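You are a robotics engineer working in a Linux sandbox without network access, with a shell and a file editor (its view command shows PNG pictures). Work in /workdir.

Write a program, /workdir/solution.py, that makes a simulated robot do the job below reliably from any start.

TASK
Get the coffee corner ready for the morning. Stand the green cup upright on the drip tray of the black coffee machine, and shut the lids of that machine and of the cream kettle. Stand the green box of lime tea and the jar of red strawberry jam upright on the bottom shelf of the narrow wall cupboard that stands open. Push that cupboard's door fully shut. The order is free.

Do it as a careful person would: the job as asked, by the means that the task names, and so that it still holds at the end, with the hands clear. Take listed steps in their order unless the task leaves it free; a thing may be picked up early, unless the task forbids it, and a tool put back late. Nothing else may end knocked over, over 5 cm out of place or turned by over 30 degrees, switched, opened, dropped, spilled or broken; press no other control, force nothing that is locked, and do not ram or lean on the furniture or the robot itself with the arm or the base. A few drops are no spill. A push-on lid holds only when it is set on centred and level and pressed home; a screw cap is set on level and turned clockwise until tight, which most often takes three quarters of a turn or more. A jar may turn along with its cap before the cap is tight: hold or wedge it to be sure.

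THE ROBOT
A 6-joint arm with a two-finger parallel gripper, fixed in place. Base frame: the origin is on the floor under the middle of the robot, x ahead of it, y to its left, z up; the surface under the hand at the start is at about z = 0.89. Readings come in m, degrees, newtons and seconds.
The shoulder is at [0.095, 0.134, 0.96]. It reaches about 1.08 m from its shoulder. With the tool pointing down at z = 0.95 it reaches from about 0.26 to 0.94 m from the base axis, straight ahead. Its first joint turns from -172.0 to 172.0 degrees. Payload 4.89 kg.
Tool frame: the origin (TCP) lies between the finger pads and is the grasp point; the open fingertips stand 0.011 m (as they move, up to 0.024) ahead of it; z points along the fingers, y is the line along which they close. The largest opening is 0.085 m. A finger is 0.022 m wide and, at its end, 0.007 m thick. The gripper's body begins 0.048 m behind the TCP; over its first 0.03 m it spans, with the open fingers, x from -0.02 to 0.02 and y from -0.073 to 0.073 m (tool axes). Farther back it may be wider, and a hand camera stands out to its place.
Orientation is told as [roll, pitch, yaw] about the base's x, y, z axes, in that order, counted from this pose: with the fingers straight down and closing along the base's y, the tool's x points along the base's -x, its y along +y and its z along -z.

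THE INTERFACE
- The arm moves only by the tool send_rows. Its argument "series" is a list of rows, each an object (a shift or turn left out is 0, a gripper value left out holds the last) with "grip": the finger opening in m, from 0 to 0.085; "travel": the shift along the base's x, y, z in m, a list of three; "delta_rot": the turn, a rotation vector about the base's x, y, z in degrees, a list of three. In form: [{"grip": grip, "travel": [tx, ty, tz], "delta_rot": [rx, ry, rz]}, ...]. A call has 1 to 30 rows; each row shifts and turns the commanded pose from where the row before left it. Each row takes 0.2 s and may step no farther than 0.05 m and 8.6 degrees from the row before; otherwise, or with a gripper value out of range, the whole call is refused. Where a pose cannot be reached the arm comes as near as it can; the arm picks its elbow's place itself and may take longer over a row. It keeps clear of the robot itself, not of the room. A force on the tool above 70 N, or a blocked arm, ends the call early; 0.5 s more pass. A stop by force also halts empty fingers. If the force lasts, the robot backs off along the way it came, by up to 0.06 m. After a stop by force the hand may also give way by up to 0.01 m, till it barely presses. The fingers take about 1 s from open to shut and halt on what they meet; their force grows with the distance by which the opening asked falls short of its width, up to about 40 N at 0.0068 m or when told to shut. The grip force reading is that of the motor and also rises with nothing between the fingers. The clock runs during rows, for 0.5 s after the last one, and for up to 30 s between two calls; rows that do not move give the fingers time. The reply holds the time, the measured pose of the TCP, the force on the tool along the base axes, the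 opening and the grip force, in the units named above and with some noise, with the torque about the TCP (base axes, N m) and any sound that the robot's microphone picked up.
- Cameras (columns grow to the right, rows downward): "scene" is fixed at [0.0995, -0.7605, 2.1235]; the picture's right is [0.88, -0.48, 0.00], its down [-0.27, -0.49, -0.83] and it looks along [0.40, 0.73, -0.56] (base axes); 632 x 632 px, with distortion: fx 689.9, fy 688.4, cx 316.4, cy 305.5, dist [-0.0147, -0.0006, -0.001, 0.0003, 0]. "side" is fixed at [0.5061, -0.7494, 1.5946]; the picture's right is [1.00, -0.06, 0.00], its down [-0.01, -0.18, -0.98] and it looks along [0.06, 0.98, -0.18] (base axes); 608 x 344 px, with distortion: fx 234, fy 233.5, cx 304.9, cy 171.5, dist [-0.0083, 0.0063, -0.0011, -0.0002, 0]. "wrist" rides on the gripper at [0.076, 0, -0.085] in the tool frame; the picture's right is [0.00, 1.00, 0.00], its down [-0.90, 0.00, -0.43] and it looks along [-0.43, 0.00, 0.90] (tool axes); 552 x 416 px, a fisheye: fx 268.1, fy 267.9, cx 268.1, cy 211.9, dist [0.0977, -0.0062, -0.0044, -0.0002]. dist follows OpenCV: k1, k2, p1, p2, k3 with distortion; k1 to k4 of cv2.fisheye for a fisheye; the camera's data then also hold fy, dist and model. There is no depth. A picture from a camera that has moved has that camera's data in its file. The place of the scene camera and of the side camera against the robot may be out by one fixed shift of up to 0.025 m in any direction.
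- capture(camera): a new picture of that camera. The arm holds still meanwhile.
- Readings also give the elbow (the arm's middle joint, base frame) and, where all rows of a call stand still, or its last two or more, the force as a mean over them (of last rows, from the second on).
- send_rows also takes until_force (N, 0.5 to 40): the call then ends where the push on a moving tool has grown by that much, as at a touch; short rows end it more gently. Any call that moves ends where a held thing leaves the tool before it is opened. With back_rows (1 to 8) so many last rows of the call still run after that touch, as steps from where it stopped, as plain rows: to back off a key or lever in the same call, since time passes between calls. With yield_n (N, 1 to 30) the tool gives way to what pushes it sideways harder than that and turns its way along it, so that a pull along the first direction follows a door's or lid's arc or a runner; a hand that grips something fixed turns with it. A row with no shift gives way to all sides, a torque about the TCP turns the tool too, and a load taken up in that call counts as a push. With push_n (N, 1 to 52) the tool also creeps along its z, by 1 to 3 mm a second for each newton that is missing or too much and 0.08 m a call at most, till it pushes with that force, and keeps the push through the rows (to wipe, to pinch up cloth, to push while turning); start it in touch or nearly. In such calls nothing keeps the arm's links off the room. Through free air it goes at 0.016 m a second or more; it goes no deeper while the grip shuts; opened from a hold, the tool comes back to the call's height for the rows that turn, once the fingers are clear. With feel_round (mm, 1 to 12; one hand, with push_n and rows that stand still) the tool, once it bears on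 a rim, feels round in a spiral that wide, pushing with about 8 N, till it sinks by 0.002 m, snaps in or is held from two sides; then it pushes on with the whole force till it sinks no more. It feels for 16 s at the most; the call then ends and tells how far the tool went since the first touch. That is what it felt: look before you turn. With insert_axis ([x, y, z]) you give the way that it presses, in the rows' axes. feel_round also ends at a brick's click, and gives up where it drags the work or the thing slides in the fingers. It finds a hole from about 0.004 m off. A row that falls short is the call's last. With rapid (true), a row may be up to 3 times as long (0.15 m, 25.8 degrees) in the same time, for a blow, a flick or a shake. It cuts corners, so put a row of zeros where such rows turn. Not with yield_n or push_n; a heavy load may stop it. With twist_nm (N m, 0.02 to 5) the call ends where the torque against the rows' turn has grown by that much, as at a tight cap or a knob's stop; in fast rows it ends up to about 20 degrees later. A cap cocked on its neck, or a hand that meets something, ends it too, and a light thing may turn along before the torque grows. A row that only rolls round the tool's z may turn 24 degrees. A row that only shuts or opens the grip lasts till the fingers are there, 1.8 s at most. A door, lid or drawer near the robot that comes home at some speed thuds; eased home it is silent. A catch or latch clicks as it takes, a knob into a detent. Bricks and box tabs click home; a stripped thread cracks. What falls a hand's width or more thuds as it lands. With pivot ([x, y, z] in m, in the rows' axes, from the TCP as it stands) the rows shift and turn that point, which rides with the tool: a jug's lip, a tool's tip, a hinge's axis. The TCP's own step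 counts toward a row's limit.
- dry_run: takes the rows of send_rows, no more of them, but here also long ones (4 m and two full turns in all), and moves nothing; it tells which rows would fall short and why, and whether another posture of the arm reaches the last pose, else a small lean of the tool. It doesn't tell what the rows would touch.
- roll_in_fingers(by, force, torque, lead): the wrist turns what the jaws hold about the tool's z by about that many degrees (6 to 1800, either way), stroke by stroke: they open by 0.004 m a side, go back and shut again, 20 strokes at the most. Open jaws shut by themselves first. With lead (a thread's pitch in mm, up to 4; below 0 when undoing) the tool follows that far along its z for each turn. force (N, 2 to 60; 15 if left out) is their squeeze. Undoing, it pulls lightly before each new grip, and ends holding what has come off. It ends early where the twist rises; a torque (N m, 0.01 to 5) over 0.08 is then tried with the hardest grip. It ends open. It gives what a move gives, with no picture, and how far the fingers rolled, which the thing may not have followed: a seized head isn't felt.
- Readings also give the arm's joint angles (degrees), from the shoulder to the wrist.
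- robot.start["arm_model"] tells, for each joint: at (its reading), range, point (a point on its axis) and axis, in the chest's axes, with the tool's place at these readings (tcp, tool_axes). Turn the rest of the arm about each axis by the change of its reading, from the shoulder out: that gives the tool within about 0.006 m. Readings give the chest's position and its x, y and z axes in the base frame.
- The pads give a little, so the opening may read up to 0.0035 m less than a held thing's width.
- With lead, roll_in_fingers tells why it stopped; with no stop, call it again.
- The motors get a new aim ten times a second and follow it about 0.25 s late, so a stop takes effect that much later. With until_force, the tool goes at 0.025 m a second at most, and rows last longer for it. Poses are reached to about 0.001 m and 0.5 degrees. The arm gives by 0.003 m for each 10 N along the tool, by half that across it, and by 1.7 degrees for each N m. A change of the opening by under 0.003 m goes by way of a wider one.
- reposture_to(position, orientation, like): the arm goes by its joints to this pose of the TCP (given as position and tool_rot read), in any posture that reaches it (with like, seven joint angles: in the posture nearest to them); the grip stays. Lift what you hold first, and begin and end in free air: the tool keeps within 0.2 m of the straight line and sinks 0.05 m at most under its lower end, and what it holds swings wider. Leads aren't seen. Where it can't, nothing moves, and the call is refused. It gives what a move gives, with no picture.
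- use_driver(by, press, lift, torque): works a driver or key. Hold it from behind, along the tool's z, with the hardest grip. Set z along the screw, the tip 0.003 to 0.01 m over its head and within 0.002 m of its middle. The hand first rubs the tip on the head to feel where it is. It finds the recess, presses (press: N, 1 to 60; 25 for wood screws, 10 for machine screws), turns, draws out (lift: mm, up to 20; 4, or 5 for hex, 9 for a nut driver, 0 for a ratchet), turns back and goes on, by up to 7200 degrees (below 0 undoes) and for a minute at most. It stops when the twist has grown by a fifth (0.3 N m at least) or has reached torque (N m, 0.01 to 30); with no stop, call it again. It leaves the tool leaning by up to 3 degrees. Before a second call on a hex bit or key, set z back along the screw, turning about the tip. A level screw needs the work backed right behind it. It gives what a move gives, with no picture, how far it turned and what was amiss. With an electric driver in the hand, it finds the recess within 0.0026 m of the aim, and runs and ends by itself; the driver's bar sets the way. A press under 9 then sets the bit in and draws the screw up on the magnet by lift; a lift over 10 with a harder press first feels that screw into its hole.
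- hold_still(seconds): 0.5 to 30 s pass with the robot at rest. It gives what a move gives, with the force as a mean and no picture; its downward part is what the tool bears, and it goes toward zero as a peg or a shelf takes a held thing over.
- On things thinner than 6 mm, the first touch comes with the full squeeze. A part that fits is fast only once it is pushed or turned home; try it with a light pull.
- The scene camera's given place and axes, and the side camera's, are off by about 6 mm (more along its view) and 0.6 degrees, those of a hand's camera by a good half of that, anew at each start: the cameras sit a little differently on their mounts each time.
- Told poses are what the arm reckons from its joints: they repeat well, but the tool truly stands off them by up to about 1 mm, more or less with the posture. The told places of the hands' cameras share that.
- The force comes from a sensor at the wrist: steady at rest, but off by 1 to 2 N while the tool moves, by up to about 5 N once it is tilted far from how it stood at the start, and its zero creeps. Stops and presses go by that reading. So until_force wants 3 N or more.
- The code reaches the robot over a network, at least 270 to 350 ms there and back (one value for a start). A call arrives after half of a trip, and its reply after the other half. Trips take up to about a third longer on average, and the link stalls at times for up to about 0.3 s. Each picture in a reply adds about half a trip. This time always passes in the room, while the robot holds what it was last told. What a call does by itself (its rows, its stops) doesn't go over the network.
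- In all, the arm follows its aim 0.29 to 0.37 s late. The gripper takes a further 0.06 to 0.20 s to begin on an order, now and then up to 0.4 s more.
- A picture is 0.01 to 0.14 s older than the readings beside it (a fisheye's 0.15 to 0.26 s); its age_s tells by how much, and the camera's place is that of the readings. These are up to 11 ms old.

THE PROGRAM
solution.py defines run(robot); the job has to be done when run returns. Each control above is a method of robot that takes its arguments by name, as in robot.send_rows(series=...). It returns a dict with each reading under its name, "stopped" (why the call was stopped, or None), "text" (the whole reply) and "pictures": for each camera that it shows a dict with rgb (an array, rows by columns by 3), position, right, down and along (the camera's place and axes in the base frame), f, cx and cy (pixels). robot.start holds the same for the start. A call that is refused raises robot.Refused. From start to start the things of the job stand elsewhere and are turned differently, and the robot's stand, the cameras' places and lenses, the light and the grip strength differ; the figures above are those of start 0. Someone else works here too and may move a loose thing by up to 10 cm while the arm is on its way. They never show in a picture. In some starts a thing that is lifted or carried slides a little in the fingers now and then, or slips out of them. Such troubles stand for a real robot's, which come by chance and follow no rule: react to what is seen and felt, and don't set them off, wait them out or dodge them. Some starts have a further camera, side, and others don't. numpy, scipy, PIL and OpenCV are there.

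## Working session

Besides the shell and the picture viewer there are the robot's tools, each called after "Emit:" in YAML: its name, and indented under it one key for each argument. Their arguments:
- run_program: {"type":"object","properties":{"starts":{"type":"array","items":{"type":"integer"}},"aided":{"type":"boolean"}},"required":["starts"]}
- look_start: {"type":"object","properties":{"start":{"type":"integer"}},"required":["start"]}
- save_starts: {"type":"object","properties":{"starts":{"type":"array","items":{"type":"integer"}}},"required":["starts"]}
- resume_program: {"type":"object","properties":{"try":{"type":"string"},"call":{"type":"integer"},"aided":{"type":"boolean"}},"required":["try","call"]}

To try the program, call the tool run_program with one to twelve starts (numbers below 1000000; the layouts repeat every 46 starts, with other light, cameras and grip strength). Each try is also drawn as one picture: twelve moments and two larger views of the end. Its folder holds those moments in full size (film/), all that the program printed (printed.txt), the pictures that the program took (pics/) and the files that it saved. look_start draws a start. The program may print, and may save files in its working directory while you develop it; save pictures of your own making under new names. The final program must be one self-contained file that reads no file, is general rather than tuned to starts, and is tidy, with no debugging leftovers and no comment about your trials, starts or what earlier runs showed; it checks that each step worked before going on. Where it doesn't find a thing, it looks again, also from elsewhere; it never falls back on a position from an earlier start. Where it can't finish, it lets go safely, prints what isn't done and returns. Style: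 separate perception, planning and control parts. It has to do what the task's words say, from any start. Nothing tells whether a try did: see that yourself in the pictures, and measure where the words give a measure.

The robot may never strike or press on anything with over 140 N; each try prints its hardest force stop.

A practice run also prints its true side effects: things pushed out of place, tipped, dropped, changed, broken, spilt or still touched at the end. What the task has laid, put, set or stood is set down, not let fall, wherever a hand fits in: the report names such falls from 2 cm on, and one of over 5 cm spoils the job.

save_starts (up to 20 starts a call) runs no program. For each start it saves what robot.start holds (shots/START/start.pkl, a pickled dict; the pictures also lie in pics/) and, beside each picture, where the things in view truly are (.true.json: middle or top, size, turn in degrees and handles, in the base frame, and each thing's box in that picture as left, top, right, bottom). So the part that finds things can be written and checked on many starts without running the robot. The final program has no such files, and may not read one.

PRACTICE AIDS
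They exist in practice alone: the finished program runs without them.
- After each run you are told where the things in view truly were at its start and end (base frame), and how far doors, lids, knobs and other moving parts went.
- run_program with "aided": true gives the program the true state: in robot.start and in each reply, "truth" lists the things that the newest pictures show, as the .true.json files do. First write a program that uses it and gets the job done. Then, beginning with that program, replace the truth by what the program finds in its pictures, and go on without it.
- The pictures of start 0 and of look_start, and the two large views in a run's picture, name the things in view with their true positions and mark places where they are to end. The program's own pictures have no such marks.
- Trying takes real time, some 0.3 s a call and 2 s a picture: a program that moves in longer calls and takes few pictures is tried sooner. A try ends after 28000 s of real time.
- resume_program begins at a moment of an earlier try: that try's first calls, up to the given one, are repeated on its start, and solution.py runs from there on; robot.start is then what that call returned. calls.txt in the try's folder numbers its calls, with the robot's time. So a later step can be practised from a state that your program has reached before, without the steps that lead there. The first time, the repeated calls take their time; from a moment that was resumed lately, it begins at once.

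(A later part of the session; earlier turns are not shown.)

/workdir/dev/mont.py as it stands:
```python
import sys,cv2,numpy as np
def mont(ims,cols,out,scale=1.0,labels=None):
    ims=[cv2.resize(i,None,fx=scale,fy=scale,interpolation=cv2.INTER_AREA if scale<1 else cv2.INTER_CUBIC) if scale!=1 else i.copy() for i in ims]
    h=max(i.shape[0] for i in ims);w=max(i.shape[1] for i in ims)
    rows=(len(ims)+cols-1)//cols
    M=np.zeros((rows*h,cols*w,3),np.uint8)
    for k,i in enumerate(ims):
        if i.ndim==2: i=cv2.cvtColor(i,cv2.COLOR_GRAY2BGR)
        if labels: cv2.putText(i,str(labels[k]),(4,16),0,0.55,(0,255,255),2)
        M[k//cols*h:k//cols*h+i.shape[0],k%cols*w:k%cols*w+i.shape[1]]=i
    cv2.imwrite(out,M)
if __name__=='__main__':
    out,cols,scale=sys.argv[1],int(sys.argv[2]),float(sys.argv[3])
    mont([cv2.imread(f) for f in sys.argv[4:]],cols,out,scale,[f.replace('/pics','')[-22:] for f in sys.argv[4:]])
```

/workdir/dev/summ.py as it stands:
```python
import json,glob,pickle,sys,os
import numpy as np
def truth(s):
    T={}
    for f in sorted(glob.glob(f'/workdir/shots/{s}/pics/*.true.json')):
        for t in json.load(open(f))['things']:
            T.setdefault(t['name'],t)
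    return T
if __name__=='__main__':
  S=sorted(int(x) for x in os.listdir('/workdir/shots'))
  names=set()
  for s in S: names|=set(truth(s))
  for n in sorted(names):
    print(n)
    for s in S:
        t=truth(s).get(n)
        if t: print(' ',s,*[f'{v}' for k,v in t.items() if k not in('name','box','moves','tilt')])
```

View /workdir/view/a.png

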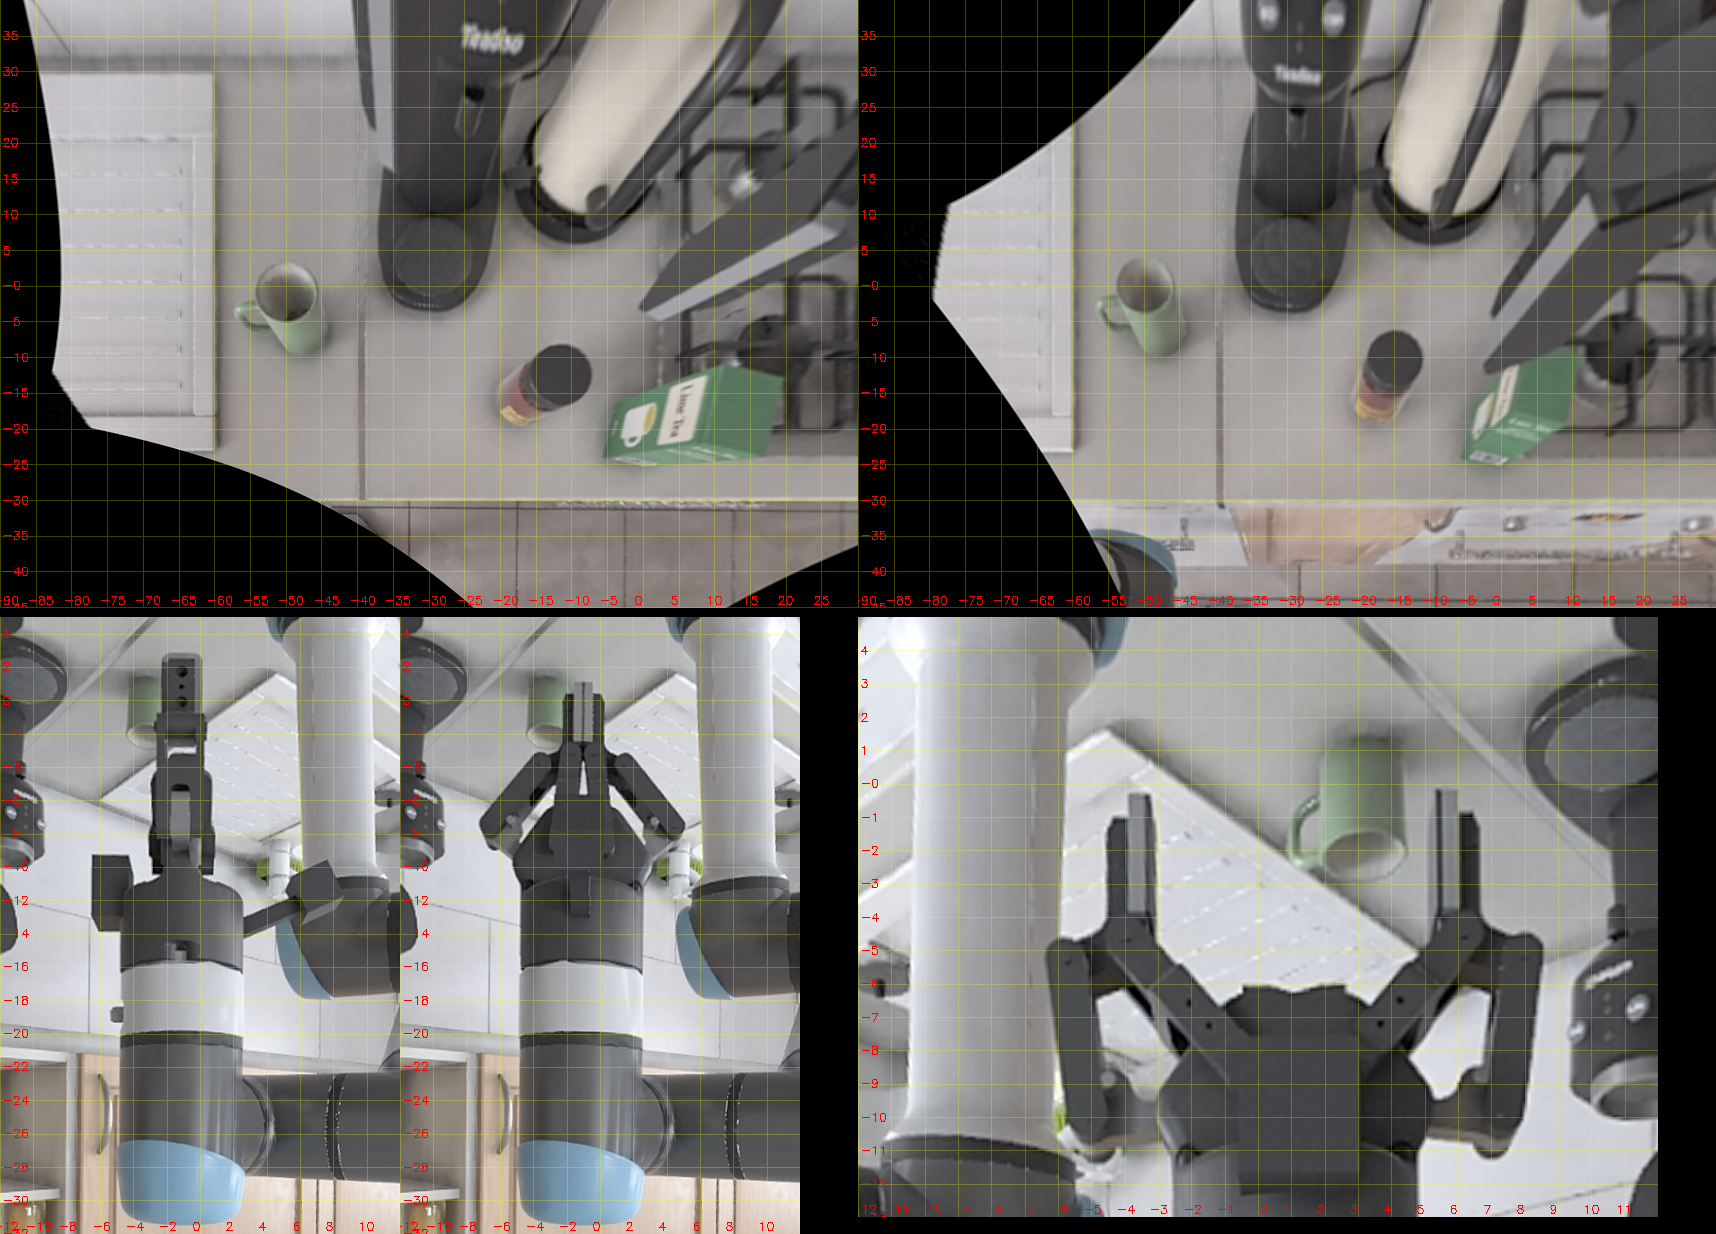

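```bash
mkdir -p /workdir/src; cd /workdir; cat > src/a_head.py <<'E'
"""Gets the coffee corner ready: cup on the drip tray, both lids shut, tea and jam
on the cupboard's bottom shelf, cupboard door shut.

Parts, in order: geometry, shapes, perception, planning, control, the job.
Lengths are in metres and angles in degrees, in the base frame unless a frame is named.
"""
import itertools
from dataclasses import dataclass, field, replace

import cv2
import numpy as np
from scipy.optimize import least_squares
from scipy.spatial.transform import Rotation


class Failed(Exception):
    """A step could not be done; the message tells why."""


# ======================================================================================
# Geometry
# ======================================================================================

X, Y, Z = np.eye(3)


def turn(axis, degrees):
    return Rotation.from_rotvec(np.radians(degrees) * np.asarray(axis, float)).as_matrix()


def wrap(degrees, period=360.0):
    return (degrees + period / 2) % period - period / 2


def norm(v):
    return np.linalg.norm(v, axis=-1)


def unit(v):
    return v / (norm(v)[..., None] + 1e-12)


def dot(a, b):
    return np.sum(a * b, axis=-1)


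def grid(*values):
    """All combinations of the given values, one to a row."""
    return np.array(list(itertools.product(*values)), float)


class Frame:
    """A rigid placement. Calling it takes points from this frame to its parent."""

    def __init__(self, origin=(0, 0, 0), axes=np.eye(3)):
        self.origin, self.axes = np.array(origin, float), np.array(axes, float)

    @staticmethod
    def level(x, y, z, yaw):
        return Frame((x, y, z), turn(Z, yaw))

    def __call__(self, points):
        return np.asarray(points, float) @ self.axes.T + self.origin

    def __matmul__(self, other):
        return Frame(self(other.origin), self.axes @ other.axes)

    def local(self, points):
        return (np.asarray(points, float) - self.origin) @ self.axes

    def inverse(self):
        return Frame(-self.origin @ self.axes, self.axes.T)

    @property
    def yaw(self):
        return np.degrees(np.arctan2(self.axes[1, 0], self.axes[0, 0]))

    @property
    def tilt(self):
        return np.degrees(np.arccos(np.clip(self.axes[2, 2], -1, 1)))


@dataclass
class Solid:
    """A block whose upright edges are rounded; rounded all the way it is a cylinder."""
    frame: Frame
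    half: np.ndarray
    rounding: float = 0.0

    def placed(self, frame):
        return Solid(frame @ self.frame, self.half, self.rounding)

    def distance(self, points):
        q = np.abs(self.frame.local(points)) - self.half
        x, y, z = q[..., 0] + self.rounding, q[..., 1] + self.rounding, q[..., 2]
        return self._corner(self._corner(x, y) - self.rounding, z)

    @staticmethod
    def _corner(a, b):
        return np.where((a > 0) & (b > 0), np.sqrt(a * a + b * b), np.maximum(a, b))


def block(xs, ys, zs, rounding=0.0):
    spans = np.array([xs, ys, zs], float)
    return Solid(Frame(spans.mean(1)), np.ptp(spans, axis=1) / 2, rounding)


def post(x, y, radius, zs):
    return block((x - radius, x + radius), (y - radius, y + radius), zs, radius)


def placed(solids, frame):
    return [solid.placed(frame) for solid in solids]


def ring(radius, z, count, x=0.0, y=0.0):
    a = np.linspace(0, 2 * np.pi, count, endpoint=False)
    return np.c_[x + radius * np.cos(a), y + radius * np.sin(a), np.full(count, z)]


# A pose of the tool is (x, y, z, heading, pitch): the fingers point along the heading, dip
# below the horizontal by the pitch, and always close along a level line.

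def tool_axes(poses):
    heading, pitch = np.radians(poses[..., 3]), np.radians(poses[..., 4])
    ahead = np.stack([np.cos(heading), np.sin(heading), 0 * heading], -1)
    cos, sin = np.cos(pitch)[..., None], np.sin(pitch)[..., None]
    return np.stack([-sin * ahead - cos * Z, np.cross(Z, ahead), cos * ahead - sin * Z], -1)


def tool_frame(pose):
    return Frame(pose[:3], tool_axes(pose))


def pose_with(tool_point, at, heading, pitch):
    """The pose that brings a point given in the tool frame to a place."""
    pose = np.r_[at, heading, pitch].astype(float)
    pose[:3] -= tool_axes(pose) @ tool_point
    return pose


def shifted(pose, back=0.0, up=0.0, away=0.0):
    """The pose drawn back along the fingers, raised, and drawn away on the level."""
    axes = tool_axes(pose)
    return pose + np.r_[-back * axes[:, 2] + up * Z - away * np.cross(axes[:, 1], Z), 0, 0]


E
cat > src/b_shapes.py <<'E'
# ======================================================================================
# Shapes of the furniture, the appliances and the loose things
# ======================================================================================

COUNTER_Z, TRAY_Z, SHELF_Z = 0.89, 0.912, 1.497

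# Kitchen frame: origin on the floor under the cupboard door's hinge, x to the right along
# the wall, y into the wall.
FURNITURE = [
    block((-3, 3), (-0.30, 0.5), (0, COUNTER_Z)),               # counter
    block((-3, 3), (-0.34, 0.5), (0, 0.86)),                    # its fronts, handles and knobs
    block((-3, 3), (0.315, 1), (0, 3)),                         # wall
    block((-2, -0.60), (-0.23, 0.3), (0.8, 0.90)),              # draining board
    block((0.035, 0.65), (-0.25, 0.28), (0.8, 0.935)),          # hob
    block((-0.40, 0), (0.02, 0.4), (1.48, SHELF_Z)),            # bottom shelf
    block((-0.40, 0), (0.04, 0.4), (1.703, 2.2)),               # upper shelf with its jars
    block((-0.40, 0), (0.23, 0.4), (1.48, 1.72)),               # packets at the back
    block((-0.40, -0.382), (0.02, 0.4), (1.48, 2.2)),           # cupboard's left side
    block((-0.014, 0.003), (0.02, 0.4), (1.48, 2.2)),           # cupboard's right side
    block((-3, -0.399), (0, 0.4), (1.475, 2.2)),                # neighbouring cupboards
    block((-0.45, -0.42), (-0.04, 0), (1.50, 1.66)),            # their nearest handle
    block((0, 0.65), (-0.16, 0.4), (1.66, 2.2)),                # cooker hood
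    block((-1.5, 1.0), (-2, -0.85), (0, 1.0)),                  # table and chairs
]
WORKTOP = (-0.66, 0.08), (-0.30, 0.12)                          # where loose things may be

# Brewer frame: origin under the middle of the drip tray, y toward the machine's back.
BREWER = [
    block((-0.077, 0.077), (-0.066, 0.25), (0.8, TRAY_Z), 0.06),    # foot
    block((-0.055, 0.055), (0.06, 0.25), (0.8, 1.12), 0.025),       # column and tank
    block((-0.058, 0.058), (-0.016, 0.138), (1.07, 1.172), 0.05),   # head with its buttons
    block((-0.045, 0.045), (0.01, 0.12), (1.05, 1.1), 0.04),        # underside of the head
    post(0, 0.003, 0.011, (1.035, 1.1)),                            # spout
]

# Kettle frame: origin under the middle of the body, y away from the handle.
KETTLE = [
    post(0, 0, 0.088, (0.8, 0.925)),                            # base
    post(0, 0, 0.078, (0.8, 1.0)),
    post(0, 0, 0.067, (0.8, 1.105)),
    block((-0.014, 0.014), (-0.13, 0), (0.93, 1.10)),           # handle
    post(-0.085, -0.045, 0.022, (0.8, 0.945)),                  # switch
]


@dataclass(eq=False)
class Flap:
    """A hinged part. In its own frame x runs from the hinge to the free edge, y out of its
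    outer face and z along the hinge; it opens by turning about z."""
    name: str
    owner: str
    hinge: Frame
    solids: list
    widest: float

    def frame(self, owner_frame, angle):
        return owner_frame @ self.hinge @ Frame.level(0, 0, 0, angle)


BREWER_LID = Flap("coffee machine's lid", "brewer", Frame((0, 0.132, 1.175), np.c_[-Y, Z, -X]),
                  [block((0, 0.148), (0, 0.031), (-0.06, 0.06)),
                   block((0.14, 0.173), (0.004, 0.016), (-0.018, 0.018))], 80)
KETTLE_LID = Flap("kettle's lid", "kettle", Frame((0, -0.05, 1.105), np.c_[Y, Z, X]),
                  [block((0, 0.104), (-0.012, 0.012), (-0.057, 0.057)),
                   block((0.062, 0.087), (0, 0.027), (-0.012, 0.012))], 82)
DOOR = Flap("cupboard door", "kitchen", Frame.level(0, 0, 1.481, 180),
            [block((0, 0.396), (-0.019, 0), (0, 0.7)),
             block((0.358, 0.374), (0, 0.038), (0.025, 0.175))], 95)
FLAPS = (BREWER_LID, KETTLE_LID, DOOR)


@dataclass(eq=False)
class Kind:
    """A loose thing. Its frame's origin is the middle of its foot."""
    name: str
    body: Solid
    handle: list = field(default_factory=list)

    @property
    def height(self):
        return 2 * self.body.half[2]

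    @property
    def round(self):
        return self.body.rounding > 0

    @property
    def solids(self):
        return [self.body] + self.handle

    @property
    def hull(self):
        """Points spread over the outside."""
        parts = [solid.frame(grid(*[(-1, 0, 1)] * 3) * solid.half) for solid in self.solids if not solid.rounding]
        if self.round:
            parts += [ring(self.body.rounding, z, 12) for z in (0, self.height / 2, self.height)]
        return np.vstack(parts)


CUP = Kind("cup", post(0, 0, 0.035, (0, 0.078)), [block((0.035, 0.074), (-0.006, 0.006), (0.016, 0.072))])
JAR = Kind("jam jar", post(0, 0, 0.035, (0, 0.094)))
BOX = Kind("tea box", block((-0.04, 0.04), (-0.03, 0.03), (0, 0.12)))
KINDS = (BOX, JAR, CUP)


@dataclass
class Scene:
    """What is known of the room: frames of the fixtures and things, angles of the flaps."""
    kitchen: Frame
    brewer: Frame = None
    kettle: Frame = None
    angles: dict = field(default_factory=dict)
    things: dict = field(default_factory=dict)

    def flap_frame(self, flap, angle=None):
        return flap.frame(getattr(self, flap.owner), self.angles[flap] if angle is None else angle)

    def with_thing(self, kind, frame):
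        return replace(self, things={**self.things, kind: frame})

    def solids(self, without=None):
        solids = placed(FURNITURE, self.kitchen)
        for shape, frame in ((BREWER, self.brewer), (KETTLE, self.kettle)):
            if frame is not None:
                solids += placed(shape, frame)
        for flap in self.angles:
            if flap is not without:
                solids += placed(flap.solids, self.flap_frame(flap))
        for kind, frame in self.things.items():
            if kind is not without:
                solids += placed(kind.solids, frame)
        return solids


E
cat > src/d_plan.py <<'E'
# ======================================================================================
# Planning
# ======================================================================================

OPEN = 0.085
SHOULDER = np.array([0.06, 0.0, 0.96])
UPPER_ARM, FOREARM, WRIST_OFFSET, WRIST_LINK, HAND_LENGTH = 0.425, 0.392, 0.134, 0.1, 0.242
JOINT_RANGE = np.array([(-165, 165), (-60, 100), (6, 166), (-66, 273), (12, 168), (-178, 178)])
ROOM_PER_DEGREE = 0.001     # how a joint's distance from its limit counts against a clearance
STAND = [block((-0.14, 0.17), (-0.23, 0.13), (0, 0.8)), post(0.06, 0, 0.075, (0, 1.03)),
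         post(-0.08, -0.2, 0.06, (0, 1.6)), post(-0.05, -0.21, 0.11, (1.5, 1.66))]
LEAST_ROOM, FAIR_ROOM, AMPLE_ROOM = 0.004, 0.011, 0.022
POSE_SCALE = np.array([1, 1, 1, 0.004, 0.004])      # metres that a unit of each pose part counts


def solve_arm(poses):
    """Joint angles for the poses (elbow up), the slack that the joints have left, and
    spheres round the upper arm, the forearm and the wrist as (centres, radius)."""
    axes = tool_axes(poses)
    fingers = axes[..., 2]
    centre = poses[:, :3] - HAND_LENGTH * fingers - SHOULDER
    spread = norm(centre[:, :2])
    q1 = np.arctan2(centre[:, 1], centre[:, 0]) - np.arcsin(np.minimum(WRIST_OFFSET / spread, 1))
    out = np.c_[np.cos(q1), np.sin(q1), 0 * q1]
    side = np.cross(Z, out)
    q5 = np.arccos(np.clip(dot(fingers, side), -1, 1))
    dip = np.arctan2(-dot(fingers, out), -fingers[:, 2])
    link = out * np.cos(dip)[:, None] - Z * np.sin(dip)[:, None]
    wrist = centre - WRIST_LINK * link - WRIST_OFFSET * side
    q3 = np.arccos(np.clip((dot(wrist, wrist) - UPPER_ARM ** 2 - FOREARM ** 2) / (2 * UPPER_ARM * FOREARM), -1, 1))
    q2 = np.arctan2(dot(wrist, out), wrist[:, 2]) - np.arctan2(FOREARM * np.sin(q3), UPPER_ARM + FOREARM * np.cos(q3))
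    q6 = np.arctan2(dot(axes[..., 0], np.cross(link, fingers)), -dot(axes[..., 0], link))
    joints = np.degrees(np.c_[q1, q2, q3, q2 + q3 - dip, q5, q6])
    middle = JOINT_RANGE.mean(1)
    joints = wrap(joints - middle) + middle
    slack = ROOM_PER_DEGREE * np.minimum(joints - JOINT_RANGE[:, 0], JOINT_RANGE[:, 1] - joints).min(1)
    slack = np.minimum(slack, spread - WRIST_OFFSET - 0.03)

    def row(a, b, count):
        return SHOULDER + np.linspace(a, b, count, axis=1)

    elbow = UPPER_ARM * (out * np.sin(q2)[:, None] + Z * np.cos(q2)[:, None])
    knee = wrist + WRIST_OFFSET * side
    upper = np.hstack([row(0.45 * elbow + 0.138 * side, elbow + 0.138 * side, 4), row(elbow, elbow + 0.07 * side, 2)])
    fore = row(elbow + 0.007 * side, wrist + 0.007 * side, 9)
    joint = np.hstack([row(wrist - 0.01 * side, knee, 4), row(knee - 0.018 * link, knee + 0.05 * link, 2)])
    return joints, slack, [(upper, 0.066), (fore, 0.048), (joint, 0.044)]


def finger_advance(opening):
    """How far the fingertips move ahead as the jaws close to this opening."""
    return 0.013 * (1 - (min(opening, OPEN) / OPEN) ** 2.3)


def hand_spheres(opening):
    """Rows of (x, y, z, radius) in the tool frame that cover the hand; the first six are the fingers."""
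    y, z = opening / 2, finger_advance(opening)
    paired = [(0, y + 0.004, z + 0.002, 0.011), (0, y + 0.005, z - 0.01, 0.011), (0, y + 0.006, z - 0.023, 0.012),
              (0, y + 0.018, z - 0.042, 0.016), (0, y / 2 + 0.037, -0.064, 0.016), (0, y / 4 + 0.045, -0.086, 0.016),
              (0, 0.026, -0.076, 0.021), (-0.04, 0.008, -0.089, 0.017), (-0.04, 0.008, -0.11, 0.017)]
    single = [(0, 0, -0.068, 0.023), (0.081, 0, -0.098, 0.02), (0.052, 0, -0.113, 0.012)]
    single += [(0, 0, depth, 0.041) for depth in np.linspace(-0.115, -0.26, 6)]
    return np.array([(x, s * y, z, r) for x, y, z, r in paired for s in (-1, 1)] + single)


def between(a, b, step=0.012):
    return np.linspace(a, b, int(norm((b - a) * POSE_SCALE) / step) + 2)


def along(corners, step=0.012):
    return np.vstack([between(a, b, step) for a, b in zip(corners, corners[1:])])


def unwound(pose):
    """The same pose, with the heading counted so that the last joint need not cross its gap."""
    first_joint = solve_arm(pose[None])[0][0, 0]
    return np.r_[pose[:3], first_joint + wrap(pose[3] - first_joint), pose[4]]


class Space:
    """The room as the arm meets it with a certain opening and load (points in the tool frame)."""

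    def __init__(self, solids, opening=OPEN, load=np.zeros((0, 3))):
        self.solids = solids + STAND
        self.hand = np.vstack([hand_spheres(opening), np.c_[load, np.zeros(len(load))]])

    def room(self, poses):
        """For each pose the least clearance, or the joints' slack where that is less."""
        shape, poses = np.shape(poses)[:-1], np.reshape(poses, (-1, 5))
        _, room, links = solve_arm(poses)
        hand = poses[:, None, :3] + self.hand[:, :3] @ tool_axes(poses).transpose(0, 2, 1)
        outer = self.hand[:, 2] > -0.13
        for centres, radius in links[:2]:
            gaps = norm(hand[:, outer, None] - centres[:, None]) - self.hand[outer, 3, None] - radius
            room = np.minimum(room, gaps.min((1, 2)))
        points = np.hstack([hand] + [centres for centres, _ in links])
        radii = np.concatenate([self.hand[:, 3]] + [np.full(c.shape[1], r) for c, r in links])
        for solid in self.solids:
            live = room > -0.03
            room[live] = np.minimum(room[live], (solid.distance(points[live]) - radii).min(1))
        return room.reshape(shape)

    def route(self, start, goal):
        """Corner poses of a free way, found by two growing trees and then straightened."""
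        ends = np.array([unwound(start), unwound(goal)])
        end_room = self.room(ends) - 0.003

        def free(a, b):
            poses = between(a, b)
            if np.abs(np.diff(solve_arm(poses)[0], axis=0)).max() > 15:
                return False
            wanted = (end_room + 0.12 * norm((poses[:, None] - ends) * POSE_SCALE)).min(1)
            return np.all(self.room(poses) >= np.minimum(wanted, AMPLE_ROOM))

        if free(*ends):
            return list(ends)
        random = np.random.default_rng(0)
        pitch_play = 25 if np.all(self.hand[:, 3] > 0) else 0
        low = ends.min(0) - (0.2, 0.2, 0.2, 40, pitch_play)
        high = ends.max(0) + (0.2, 0.2, 0.2, 40, pitch_play)
        samples = random.uniform(low, high, (1500, 5))
        samples = samples[self.room(samples) > AMPLE_ROOM]
        samples = samples[np.argsort(norm((samples[:, None] - ends) * POSE_SCALE).sum(1))][:250]
        trees = [[[ends[0]]], [[ends[1]]]]
        for sample in samples:
            reached = []
            for tree in trees:
                nearest = sorted(tree, key=lambda way: norm((way[-1] - sample) * POSE_SCALE))[:3]
                way = next((way for way in [tree[0]] + nearest if free(way[-1], sample)), None)
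                if way is not None:
                    tree.append(way + [sample])
                    reached.append(way)
            if len(reached) == 2:
                return self._straighten(reached[0] + [sample] + reached[1][::-1], free)
        raise Failed("no free way for the arm")

    @staticmethod
    def _straighten(way, free):
        for share in (1, 0.5, 0.5, 0.25, 0.25, 1):
            for i in range(len(way) - 2, 0, -1):
                line = between(way[i - 1], way[i + 1])
                foot = line[np.argmin(norm((line - way[i]) * POSE_SCALE))]
                corner = way[i] + share * (foot - way[i])
                if free(way[i - 1], corner) and free(corner, way[i + 1]):
                    way[i:i + 1] = [] if share == 1 else [corner]
        return way


# ---- Picking and placing -------------------------------------------------------------

STAND_OFF, LIFT, HOVER = 0.075, 0.03, 0.013
SIDE_PITCHES = {BOX: (18, 21, 24, 27, 30), JAR: (21, 23, 25, 27, 30), CUP: (30, 35, 40, 45)}
STEEP_PITCHES = (90, 70, 55)


@dataclass
class Spot:
    """A place for a thing's foot, and how far before it the thing is lined up on the level."""
    point: np.ndarray
    headings: np.ndarray
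    run_in: float


@dataclass
class Transfer:
    kind: Kind
    grasp: np.ndarray
    spot: Spot
    heading: float
    room: float


def grasp_width(kind, hold):
    """The width between the jaws of a thing whose frame in the tool frame is `hold`."""
    return 2 * kind.body.rounding if kind.round else 2 * kind.body.half[np.argmax(np.abs(hold.axes[1]))]


def standing_grasp(kind, frame, heading, pitch):
    """Jaws on the flanks, as deep as the palm allows."""
    cos, sin = np.cos(np.radians(pitch)), np.sin(np.radians(pitch))
    if kind.round:
        short, height = 0.004 * cos, kind.height - (0.029 if kind is JAR else 0.022)
    else:
        short, height = 0.018 * cos, kind.height - 0.024 - 0.016 * cos ** 2
    return shifted(np.r_[frame.origin, heading, pitch], up=height, away=short + 0.004 * sin * cos)


def standing_grasps(kind, frame, pitches):
    headings = np.arange(0, 360, 10) if kind.round else frame.yaw + np.array([0, 180])
    return [standing_grasp(kind, frame, heading, pitch) for heading, pitch in grid(headings, pitches)]


def lying_grasps(kind, frame):
    """Grasps from which a quarter turn about the jaws' line stands the thing up."""
    top = frame.axes[:, 2]
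    heading = np.degrees(np.arctan2(top[1], top[0]))
    point = frame((0, 0, kind.height - 0.03))
    point[2] += 0.003 if kind.round else 0.012
    return [np.r_[point, heading, pitch] for pitch in (125, 135, 145)]


def set_down_pose(hold, point, heading):
    """The pose that stands the held thing upright on a point."""
    up = hold.axes[:, 2]
    return pose_with(hold.origin, point, heading, np.degrees(np.arctan2(-up[2], -up[0])))


def way_in(final, spot):
    """Line-up pose and hovering pose before a set-down."""
    return [shifted(final, up=HOVER + (0.006 if spot.run_in else 0.025), away=spot.run_in), shifted(final, up=HOVER)]


def way_out(final, spot):
    if spot.run_in:
        return [final, shifted(final, up=0.012, away=0.05), shifted(final, up=0.02, away=spot.run_in)]
    return [final, shifted(final, back=STAND_OFF / 2), shifted(final, back=STAND_OFF)]


def grasp_rooms(scene, kind, grasps):
    space = Space(scene.solids(without=kind) + placed(kind.handle, scene.things[kind]))
    ways = [[shifted(grasp, back=back) for back in np.linspace(0, STAND_OFF, 4)] + [shifted(grasp, up=LIFT)]
            for grasp in grasps]
    return space.room(np.array(ways)).min(1)


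def best_set_down(scene, kind, hold, spots):
    """The spot and heading that leave the most room; earlier spots win among equals."""
    solids = scene.solids(without=kind)
    options = [(spot, heading, set_down_pose(hold, spot.point, heading)) for spot in spots for heading in spot.headings]
    loaded = Space(solids, grasp_width(kind, hold), hold(kind.hull[kind.hull[:, 2] > 0]))
    rooms = np.minimum(
        loaded.room(np.array([np.linspace(*way_in(final, spot), 4) for spot, _, final in options])).min(1),
        Space(solids).room(np.array([way_out(final, spot) for spot, _, final in options])).min(1))
    best = np.argmax(rooms)
    return options[best][0], options[best][1], rooms[best]


def best_transfer(scene, kind, grasps, spots):
    """The grasp and set-down whose tighter end has the most room, or None."""
    best, best_merit, set_downs = None, -np.inf, {}
    rooms = grasp_rooms(scene, kind, grasps)
    for i in np.argsort(-rooms):
        if rooms[i] < LEAST_ROOM or 1.1 * min(rooms[i], AMPLE_ROOM) + 0.1 * AMPLE_ROOM <= best_merit:
            break
        hold = tool_frame(grasps[i]).inverse() @ scene.things[kind]
        key = i if kind.handle else grasps[i][4]
        if key not in set_downs:
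            set_downs[key] = best_set_down(scene, kind, hold, spots)
        spot, heading, room = set_downs[key]
        both = np.minimum([room, rooms[i]], AMPLE_ROOM)
        if room >= LEAST_ROOM and both.min() + 0.1 * both.sum() > best_merit:
            best, best_merit = Transfer(kind, grasps[i], spot, heading, both.min()), both.min() + 0.1 * both.sum()
    return best


def is_home(scene, kind):
    """Whether the thing stands upright where the job wants it."""
    frame = scene.things.get(kind)
    if frame is None or frame.tilt > 8:
        return False
    if kind is CUP:
        return norm(scene.brewer.local(frame.origin) - (0, 0, TRAY_Z)) < 0.018
    x, y, z = scene.kitchen.local(frame(kind.hull)).T
    return abs(z.min() - SHELF_Z) < 0.01 and y.min() > 0.03 and -0.39 < x.min() and x.max() < 0


def home_spots(scene, kind):
    if kind is CUP:
        return [Spot(scene.brewer((0, 0, TRAY_Z)), scene.brewer.yaw + np.arange(10, 140, 10), 0.11)]
    first = not any(is_home(scene, other) for other in (BOX, JAR) if other is not kind)
    xs = (-0.175, -0.16, -0.145) if first else (-0.295, -0.285, -0.27, -0.25, -0.2, -0.15, -0.11)
    depth = 0.055 + kind.body.half[0]
    return [Spot(scene.kitchen((x, depth, SHELF_Z)), scene.kitchen.yaw + np.arange(55, 105, 7), 0.145) for x in xs]


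def plan_home(scene, kind):
    frame = scene.things[kind]
    if frame.tilt > 20:
        return None
    return best_transfer(scene, kind, standing_grasps(kind, frame, SIDE_PITCHES[kind]), home_spots(scene, kind))


def plan_restand(scene, kind):
    """A move to another place and turn on the counter, from where the thing can be taken home."""
    frame = scene.things[kind]
    grasps = lying_grasps(kind, frame) if frame.tilt > 20 else standing_grasps(kind, frame, STEEP_PITCHES)
    rooms = grasp_rooms(scene, kind, grasps)
    order = [i for i in np.argsort(-np.minimum(rooms, AMPLE_ROOM), kind="stable")[:8] if rooms[i] >= LEAST_ROOM]
    if not order:
        return None
    turns = {BOX: np.arange(0, 180, 15), CUP: np.arange(0, 360, 30), JAR: [0]}[kind]
    others = scene.solids(without=kind)[1:]
    targets = [scene.kitchen @ Frame.level(x, y, COUNTER_Z, yaw)
               for x, y, yaw in grid(np.arange(-0.52, -0.05, 0.05), (-0.19, -0.14, -0.09), turns)]
    targets = [t for t in targets if min(solid.distance(t(kind.hull)).min() for solid in others) > 0.025]
    targets.sort(key=lambda t: norm(t.origin - frame.origin) + 0.0005 * abs(wrap(t.yaw - frame.yaw)))
    best = None
    for target in targets:
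        options = []
        for i in order:
            hold = tool_frame(grasps[i]).inverse() @ frame
            twist = (tool_frame(set_down_pose(hold, target.origin, 0)) @ hold).yaw
            alike = {BOX: [0, 180], CUP: [0], JAR: np.arange(0, 360, 30)}[kind]
            spot = Spot(target.origin, target.yaw - twist + np.array(alike), 0)
            _, heading, room = best_set_down(scene, kind, hold, [spot])
            options.append(Transfer(kind, grasps[i], spot, heading, min(room, rooms[i])))
            if room >= AMPLE_ROOM:
                break
        move = max(options, key=lambda option: option.room)
        onward = move.room > (best.room if best else LEAST_ROOM) and plan_home(scene.with_thing(kind, target), kind)
        if onward and (best is None or onward.room > best.room):
            best = replace(move, room=min(move.room, onward.room))
            if best.room >= min(FAIR_ROOM + 0.002, rooms[order[0]]):
                break
    return best


def plan_next_move(scene, kinds):
    """The next transfer for these things: straight home where there is fair room for that."""
    direct = [plan for plan in (plan_home(scene, kind) for kind in kinds) if plan]
    fair = [plan for plan in direct if plan.room >= FAIR_ROOM]
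    if fair:
        return fair[0]
    best = max(direct, key=lambda plan: plan.room, default=None)
    for kind in kinds:
        plan = plan_restand(scene, kind)
        if plan and (best is None or plan.room > best.room + 0.003):
            return plan
    return best


E
cat > dev/common.py <<'E'
import sys,os,json,glob,time,pickle
sys.path.insert(0,'/workdir/dev')
from summ import truth
from mont import mont
src=''.join(open(f).read() for f in sorted(glob.glob('/workdir/src/*.py')))
open('/workdir/dev/_all.py','w').write(src)
from _all import *
import _all
np.set_printoptions(precision=3,suppress=True,linewidth=200)
NAMES={CUP:'coffee cup',JAR:'jam jar',BOX:'lime tea box'}
def true_scene(s):
    T=truth(s%46)
    a=T['coffee brewer cup tray']['yaw']+6
    K=Frame.level(*T['narrow wall cupboard door']['pivot'][:2],0,a)
    sc=Scene(K,K@Frame.level(-0.301,0.023,0,-6),K@Frame.level(-0.106,0.087,0,-10)@Frame((0,0.05,0)),{BREWER_LID:75,KETTLE_LID:75,DOOR:90})
    for k,n in NAMES.items():
        sc.things[k]=Frame.level(*T[n]['centre'][:2],COUNTER_Z,T[n]['yaw'])
    return sc
E
cat > dev/t_plan.py <<'E'
from common import *
def sim(s,sc):
    t=time.time();out=[];K=sc.kitchen
    pose=np.r_[K((-0.33,-0.2,1.15)),K.yaw+60,70]
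    for n in range(8):
        kinds=[k for k in KINDS if not is_home(sc,k)]
        if not kinds:break
        p=plan_next_move(sc,kinds)
        if p is None: out.append('NONE '+str([k.name for k in kinds]));break
        hold=tool_frame(p.grasp).inverse()@sc.things[p.kind]
        fin=set_down_pose(hold,p.spot.point,p.heading)
        try:
            w1=len(Space(sc.solids()).route(pose,shifted(p.grasp,back=STAND_OFF)))
            w2=len(Space(sc.solids(without=p.kind),grasp_width(p.kind,hold),hold(p.kind.hull)).route(shifted(p.grasp,up=LIFT),way_in(fin,p.spot)[0]))
        except Failed: w1=w2='NOWAY'
        pose=way_out(fin,p.spot)[-1]
        out.append(f"{p.kind.name[-3:]}{'' if p.spot.run_in else '*'} h{wrap(p.grasp[3]-K.yaw):.0f} p{p.grasp[4]:.0f}>{K.local(p.spot.point)[0]:.2f} h{wrap(p.heading-K.yaw):.0f} r{p.room*1000:.0f} w{w1}{w2}")
        sc=sc.with_thing(p.kind,tool_frame(fin)@hold)
    print(s,K.local(SHOULDER)[:2].round(2),' | '.join(out),f'{time.time()-t:.0f}s',flush=True)
if __name__=='__main__':
  for s in (map(int,sys.argv[1:]) if sys.argv[1:] else range(34)): sim(s,true_scene(s))
E
python3 dev/t_plan.py
```

```text
0 [-0.56 -0.58] box* h37 p90>-0.22 h-30 r16 w22 | box h150 p24>-0.18 h62 r16 wNOWAYNOWAY | jar h155 p30>-0.29 h90 r11 wNOWAYNOWAY | cup h-55 p35>-0.30 h74 r19 w43 41s
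1 [-0.51 -0.58] box h77 p27>-0.17 h69 r15 w24 | jar h135 p30>-0.28 h83 r11 wNOWAYNOWAY | cup h145 p35>-0.30 h104 r18 w33 12s
2 [-0.56 -0.53] jar h115 p30>-0.18 h62 r22 wNOWAYNOWAY | cup h-65 p35>-0.30 h74 r17 w34 | box* h-49 p90>-0.07 h0 r18 w22 | box h0 p24>-0.28 h90 r18 w32 12s
3 [-0.54 -0.57] box h16 p27>-0.17 h62 r14 w34 | cup h-10 p35>-0.30 h64 r18 w33 | jar h0 p30>-0.29 h90 r11 w23 17s
4 [-0.51 -0.58] box h-14 p27>-0.17 h69 r14 w23 | jar h125 p27>-0.28 h83 r11 wNOWAYNOWAY | cup h155 p35>-0.30 h104 r18 w32 12s
5 [-0.54 -0.57] box h57 p24>-0.17 h69 r22 w23 | jar h0 p30>-0.28 h83 r11 w34 | cup h-10 p35>-0.30 h94 r16 w43 5s
6 [-0.51 -0.58] box h166 p27>-0.17 h69 r13 wNOWAYNOWAY | jar h145 p30>-0.28 h83 r11 wNOWAYNOWAY | cup h55 p35>-0.30 h74 r19 w33 22s
7 [-0.46 -0.58] jar h-35 p30>-0.18 h69 r22 wNOWAYNOWAY | cup h-55 p35>-0.30 h104 r18 w33 | box h24 p30>-0.28 h90 r16 w42 10s
8 [-0.56 -0.58] box h101 p24>-0.18 h62 r12 w24 | cup* h15 p90>-0.32 h51 r19 w22 | cup h-45 p35>-0.30 h74 r19 w33 | jar h135 p30>-0.29 h90 r10 wNOWAYNOWAY 35s
9 [-0.51 -0.58] box h135 p27>-0.17 h69 r20 wNOWAYNOWAY | jar h135 p30>-0.28 h83 r11 wNOWAYNOWAY | cup h5 p35>-0.30 h104 r16 w33 19s
10 [-0.61 -0.58] jar h115 p23>-0.17 h55 r16 wNOWAYNOWAY | box h8 p24>-0.28 h90 r18 w22 | cup h155 p35>-0.30 h104 r18 w32 10s
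11 [-0.46 -0.58] box h157 p30>-0.17 h76 r13 wNOWAYNOWAY | jar h115 p23>-0.28 h83 r13 wNOWAYNOWAY | cup h165 p35>-0.30 h104 r18 w32 19s
12 [-0.51 -0.58] box h77 p27>-0.17 h69 r17 w24 | jar h135 p30>-0.28 h83 r11 wNOWAYNOWAY | cup h-45 p30>-0.30 h54 r13 wNOWAYNOWAY 19s
13 [-0.46 -0.58] box h91 p30>-0.17 h76 r17 w23 | jar h125 p21>-0.28 h83 r14 wNOWAYNOWAY | cup* h45 p90>-0.52 h72 r16 w32 | cup h-45 p35>-0.30 h74 r16 w33 10s
14 [-0.54 -0.57] box h101 p27>-0.17 h62 r16 wNOWAYNOWAY | cup h120 p30>-0.30 h124 r15 wNOWAYNOWAY | jar h10 p30>-0.29 h90 r11 w44 25s
15 [-0.46 -0.58] box h29 p30>-0.17 h76 r14 w23 | jar h135 p23>-0.28 h83 r13 wNOWAYNOWAY | cup h-5 p35>-0.30 h64 r18 w42 9s
16 [-0.51 -0.58] jar h145 p30>-0.18 h62 r19 wNOWAYNOWAY | cup h-15 p35>-0.30 h74 r16 w33 | box* h129 p90>-0.07 h120 r18 w32 | box h120 p30>-0.28 h90 r18 wNOWAYNOWAY 17s
17 [-0.46 -0.58] jar h125 p30>-0.18 h69 r22 wNOWAYNOWAY | box h32 p24>-0.28 h90 r18 w22 | cup h75 p35>-0.30 h64 r18 w43 9s
18 [-0.56 -0.53] box h73 p27>-0.17 h76 r17 w23 | jar h105 p21>-0.28 h83 r14 wNOWAYNOWAY | cup h-15 p35>-0.30 h74 r16 w33 10s
19 [-0.46 -0.53] box h100 p27>-0.16 h83 r22 wNOWAYNOWAY | jar h155 p30>-0.29 h97 r16 wNOWAYNOWAY | cup h-45 p35>-0.30 h104 r18 w44 17s
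20 [-0.51 -0.53] jar h115 p30>-0.18 h76 r22 wNOWAYNOWAY | cup h-45 p35>-0.30 h114 r16 w33 | box* h40 p90>-0.12 h-15 r18 w32 | box h-15 p30>-0.28 h90 r18 w32 11s
21 [-0.46 -0.58] jar h105 p30>-0.18 h69 r18 wNOWAYNOWAY | cup h-55 p35>-0.30 h84 r12 w33 | box h15 p24>-0.28 h90 r18 w32 8s
22 [-0.51 -0.58] box h91 p27>-0.17 h69 r15 w24 | jar h115 p21>-0.28 h83 r11 wNOWAYNOWAY | cup h-45 p35>-0.30 h74 r16 w33 9s
23 [-0.49 -0.57] jar h120 p30>-0.17 h62 r22 wNOWAYNOWAY | box h47 p24>-0.28 h90 r18 w33 | cup h-170 p35>-0.30 h104 r18 w33 9s
24 [-0.46 -0.53] jar h115 p30>-0.18 h83 r22 wNOWAYNOWAY | box h150 p27>-0.28 h90 r18 wNOWAYNOWAY | cup h125 p35>-0.30 h114 r16 w32 12s
25 [-0.56 -0.58] box h65 p24>-0.18 h62 r16 w23 | cup h15 p30>-0.30 h34 r15 w33 | jar h155 p30>-0.29 h90 r11 wNOWAYNOWAY 20s
26 [-0.51 -0.58] box h157 p27>-0.17 h69 r13 wNOWAYNOWAY | jar h135 p30>-0.28 h83 r11 wNOWAYNOWAY | cup h65 p35>-0.30 h64 r18 w43 19s
27 [-0.51 -0.58] box h88 p27>-0.17 h69 r17 w24 | jar h125 p30>-0.28 h83 r11 wNOWAYNOWAY | cup h125 p35>-0.30 h104 r18 w32 10s
28 [-0.51 -0.58] box h83 p27>-0.17 h69 r15 w24 | jar h115 p23>-0.28 h83 r11 wNOWAYNOWAY | cup h-165 p35>-0.30 h64 r18 w33 12s
29 [-0.56 -0.58] jar h105 p25>-0.17 h62 r21 wNOWAYNOWAY | box h158 p30>-0.28 h83 r13 wNOWAYNOWAY | cup h-45 p35>-0.30 h64 r18 w32 20s
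30 [-0.61 -0.58] box h-20 p21>-0.18 h55 r12 w23 | cup h35 p35>-0.30 h104 r13 w44 | jar h115 p27>-0.29 h90 r11 wNOWAYNOWAY 23s
31 [-0.56 -0.53] box h89 p27>-0.17 h76 r15 wNOWAYNOWAY | jar h105 p23>-0.28 h83 r13 wNOWAYNOWAY | cup h145 p35>-0.30 h64 r17 w34 15s
32 [-0.54 -0.57] box h57 p24>-0.17 h69 r17 w23 | jar h140 p30>-0.28 h83 r11 wNOWAYNOWAY | cup h120 p35>-0.30 h64 r17 w43 12s
33 [-0.51 -0.58] box h135 p24>-0.17 h69 r22 wNOWAYNOWAY | jar h45 p30>-0.28 h83 r11 w22 | cup h145 p35>-0.30 h64 r18 w34 10s
```

```bash
cd /workdir; python3 - <<'E'
s=open('src/d_plan.py').read()
s=s.replace("""(-66, 273), (12, 168), (-178, 178)])
ROOM_PER_DEGREE = 0.001     # how a joint's distance from its limit counts against a clearance""","""(-62, 269), (12, 168), (-172, 172)])
ROOM_PER_DEGREE = np.array([2, 2, 1, 2, 3, 2]) / 1000    # a joint's distance from its limit, as a clearance""")
s=s.replace("slack = ROOM_PER_DEGREE * np.minimum(joints - JOINT_RANGE[:, 0], JOINT_RANGE[:, 1] - joints).min(1)","slack = (ROOM_PER_DEGREE * np.minimum(joints - JOINT_RANGE[:, 0], JOINT_RANGE[:, 1] - joints)).min(1)")
s=s.replace('''    """The spot and heading that leave the most room; earlier spots win among equals."""''','''    """The spot and heading that leave the most room."""''')
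s=s.replace("    best = np.argmax(rooms)\n    return options[best]","    best = np.argmax(np.minimum(rooms, AMPLE_ROOM) + 0.01 * rooms + [spot.bonus for spot, _, _ in options])\n    return options[best]")
s=s.replace("    run_in: float\n","    run_in: float\n    bonus: float = 0.0\n")
s=s.replace("""    return [Spot(scene.kitchen((x, depth, SHELF_Z)), scene.kitchen.yaw + np.arange(55, 105, 7), 0.145) for x in xs]""","""    headings = scene.kitchen.yaw + np.arange(55, 105, 7)
    return [Spot(scene.kitchen((x, depth, SHELF_Z)), headings, 0.145, 0.2 * (x - xs[0]) * first) for x in xs]""")
a=s.index("def best_transfer");b=s.index("def is_home")
s=s[:a]+'''def grasp_merits(grasps, rooms):
    """Room counts up to a point; beyond it, grasps that point away from the robot are better."""
    grasps = np.array(grasps)
    bearing = np.degrees(np.arctan2(grasps[:, 1], grasps[:, 0]))
    return np.minimum(rooms, AMPLE_ROOM) - 3e-5 * np.abs(wrap(grasps[:, 3] - bearing))


def best_transfer(scene, kind, grasps, spots):
    """The grasp and set-down whose tighter end has the most room, or None."""
    best, best_merit, set_downs = None, -np.inf, {}
    rooms = grasp_rooms(scene, kind, grasps)
    merits = grasp_merits(grasps, rooms)
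    for i in [i for i in np.argsort(-merits) if rooms[i] >= LEAST_ROOM][:30]:
        hold = tool_frame(grasps[i]).inverse() @ scene.things[kind]
        key = i if kind.handle else grasps[i][4]
        if key not in set_downs:
            set_downs[key] = best_set_down(scene, kind, hold, spots)
        spot, heading, room = set_downs[key]
        merit = min(room, rooms[i], AMPLE_ROOM) + 0.3 * (merits[i] + min(room, AMPLE_ROOM))
        if room >= LEAST_ROOM and merit > best_merit:
            best, best_merit = Transfer(kind, grasps[i], spot, heading, min(room, rooms[i])), merit
    return best


'''+s[b:]
s=s.replace('''np.argsort(-np.minimum(rooms, AMPLE_ROOM), kind="stable")[:8] if rooms[i] >= LEAST_ROOM]''','''np.argsort(-grasp_merits(grasps, rooms)) if rooms[i] >= LEAST_ROOM][:8]''')
s+='''# ---- Shutting flaps ------------------------------------------------------------------

@dataclass
class Stroke:
    """How the fingertips shut a flap: where they bear on it, in its frame, when it is open and
    when it is shut, and the headings (in its owner's frame) and pitches to try at either end."""
    opening: float
    spot_open: tuple
    spot_shut: tuple
    headings_open: tuple
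    headings_shut: tuple
    pitches_open: tuple
    pitches_shut: tuple
    hooks: bool = False


STROKES = {
    BREWER_LID: Stroke(0.0, (0.158, 0.04, 0), (0.13, 0.031, 0), (70, 80, 90), (70, 80, 90), (22, 26, 30), (45, 55), True),
    KETTLE_LID: Stroke(0.04, (0.075, 0.008, 0), (0.075, 0.008, 0), (75, 82, 90), (75, 82, 90), (35, 45), (50, 60)),
    DOOR: Stroke(0.0, (0.29, 0, 0.028), (0.29, 0, 0.028), range(110, 181, 10), range(60, 121, 10),
                 (-45, -35, -25, 25, 35), (-45, -35, -25, 25, 35)),
}
TIP_RADIUS, PRESS_GAP = 0.014, 0.012


def plan_stroke(scene, flap):
    """Poses from a stand-off, round the flap's arc, to just short of its being shut."""
    stroke = STROKES[flap]
    options = grid(stroke.headings_open, stroke.pitches_open, stroke.headings_shut, stroke.pitches_shut)
    options = options[options[:, 1] * options[:, 3] > 0]
    options[:, ::2] += getattr(scene, flap.owner).yaw
    fixed = scene.solids(without=flap)
    ways, rooms = [], []

    def add(angle, gap, back=0.0):
        share = np.clip(angle / (flap.widest - 5), 0, 1)
        frame = scene.flap_frame(flap, angle)
        spot = share * np.array(stroke.spot_open) + (1 - share) * np.array(stroke.spot_shut) + (TIP_RADIUS + gap) * Y
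        tip = (finger_advance(stroke.opening) + back) * Z
        poses = np.array([pose_with(tip, frame(spot), *(share * o[:2] + (1 - share) * o[2:])) for o in options])
        behind_fingers = Space(placed(flap.solids, frame), stroke.opening)
        behind_fingers.hand = behind_fingers.hand[behind_fingers.hand[:, 2] < -0.06]
        ways.append(poses)
        rooms.append(np.minimum(Space(fixed, stroke.opening).room(poses), behind_fingers.room(poses) + 0.01))

    add(scene.angles[flap], *((0.0, 0.1) if stroke.hooks else (0.03, 0.02)))
    if stroke.hooks:
        add(scene.angles[flap], 0.012)
        ways = [poses + (0, 0, 0.012, 0, 0) for poses in ways]
    for angle in np.linspace(scene.angles[flap], 0, 2 + int(abs(scene.angles[flap]) / 6)):
        add(angle, PRESS_GAP)
    ways, rooms = np.stack(ways, 1), np.min(rooms, 0)
    travel = np.array([np.abs(np.diff(solve_arm(way)[0], axis=0)).sum() for way in ways])
    best = np.argmax(np.minimum(rooms, AMPLE_ROOM + 0.008) - 1e-5 * travel)
    if rooms[best] < LEAST_ROOM:
        raise Failed(f"no room to push the {flap.name}")
    return ways[best]


'''
open('src/d_plan.py','w').write(s)
E
cat > dev/t_flap.py <<'E'
from common import *
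for s in (0,1,3,7,10,19):
    sc=true_scene(s);sc.things={};K=sc.kitchen
    for f in FLAPS:
        t=time.time();w=plan_stroke(sc,f)
        r=Space(sc.solids(without=f),STROKES[f].opening).room(w)
        q=solve_arm(w)[0]
        try: n=len(Space(sc.solids(),STROKES[f].opening).route(np.r_[K((-0.33,-0.2,1.15)),K.yaw+60,70],w[0]))
        except Failed:n=None
        print(s,f.name[:6],w[0,3:]-[K.yaw,0],w[-1,3:]-[K.yaw,0],r.min().round(3),q[0].round(0),q[len(q)//2].round(0),q[-1].round(0),n,round(time.time()-t,1))
E
python3 dev/t_flap.py; python3 dev/t_plan.py 0 1 2 6 8 10 12 16 30
```

```text
0 coffee [84. 22.] [74. 45.] 0.012 [ -1.   3.  85. 150.  54. -17.] [  3.   4.  87. 145.  64. -18.] [  3.  -1.  97. 138.  72. -19.] 2 0.2
0 kettle [65.182 45.13 ] [72. 50.] 0.021 [ -7.  15.  83. 139.  72. -20.] [ -3.  26.  70. 135.  73. -20.] [ -1.  33.  63. 133.  72. -22.] 2 0.2
0 [-0.56 -0.58] box* h37 p90>-0.22 h-30 r19 w22 | box h150 p24>-0.18 h62 r19 w33 | cup* h55 p90>-0.47 h-147 r15 w23 | cup h45 p30>-0.30 h124 r15 w35 | jar h25 p30>-0.29 h90 r10 w42 43s
1 [-0.51 -0.58] box h77 p24>-0.14 h62 r23 w23 | jar h15 p30>-0.27 h83 r23 w22 | cup h145 p35>-0.30 h104 r18 w23 4s
2 [-0.56 -0.53] jar h85 p21>-0.14 h69 r24 w22 | cup h-75 p35>-0.30 h64 r17 w33 | box* h-49 p90>-0.07 h0 r22 w22 | box h0 p27>-0.27 h90 r22 w32 5s
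6 [-0.51 -0.58] box h166 p27>-0.16 h62 r15 w34 | jar h115 p30>-0.28 h90 r16 w22 | cup h55 p35>-0.30 h74 r19 w33 5s
8 [-0.56 -0.58] box h101 p24>-0.18 h62 r16 w23 | cup* h15 p90>-0.32 h51 r19 w22 | cup h-45 p35>-0.30 h74 r19 w33 | jar h15 p30>-0.29 h90 r10 w32 26s
10 [-0.61 -0.58] jar h95 p21>-0.17 h55 r21 w23 | box h8 p24>-0.28 h90 r18 w22 | cup h155 p35>-0.30 h104 r18 w22 3s
12 [-0.51 -0.58] box h77 p24>-0.14 h62 r23 w23 | jar h35 p30>-0.27 h83 r23 w22 | cup h-45 p30>-0.30 h54 r13 wNOWAYNOWAY 12s
16 [-0.51 -0.58] jar h35 p27>-0.14 h62 r17 w32 | cup h-15 p35>-0.30 h74 r16 w23 | box* h129 p90>-0.07 h120 r18 w32 | box h120 p30>-0.28 h90 r18 w32 4s
30 [-0.61 -0.58] box h-20 p21>-0.18 h55 r12 w23 | cup h35 p35>-0.30 h104 r13 w44 | jar h115 p21>-0.29 h90 r10 w32 16sTraceback (most recent call last):
  File "/workdir/dev/t_flap.py", line 5, in <module>
    t=time.time();w=plan_stroke(sc,f)
                    ~~~~~~~~~~~^^^^^^
  File "/workdir/dev/_all.py", line 676, in plan_stroke
    raise Failed(f"no room to push the {flap.name}")
_all.Failed: no room to push the cupboard door
```

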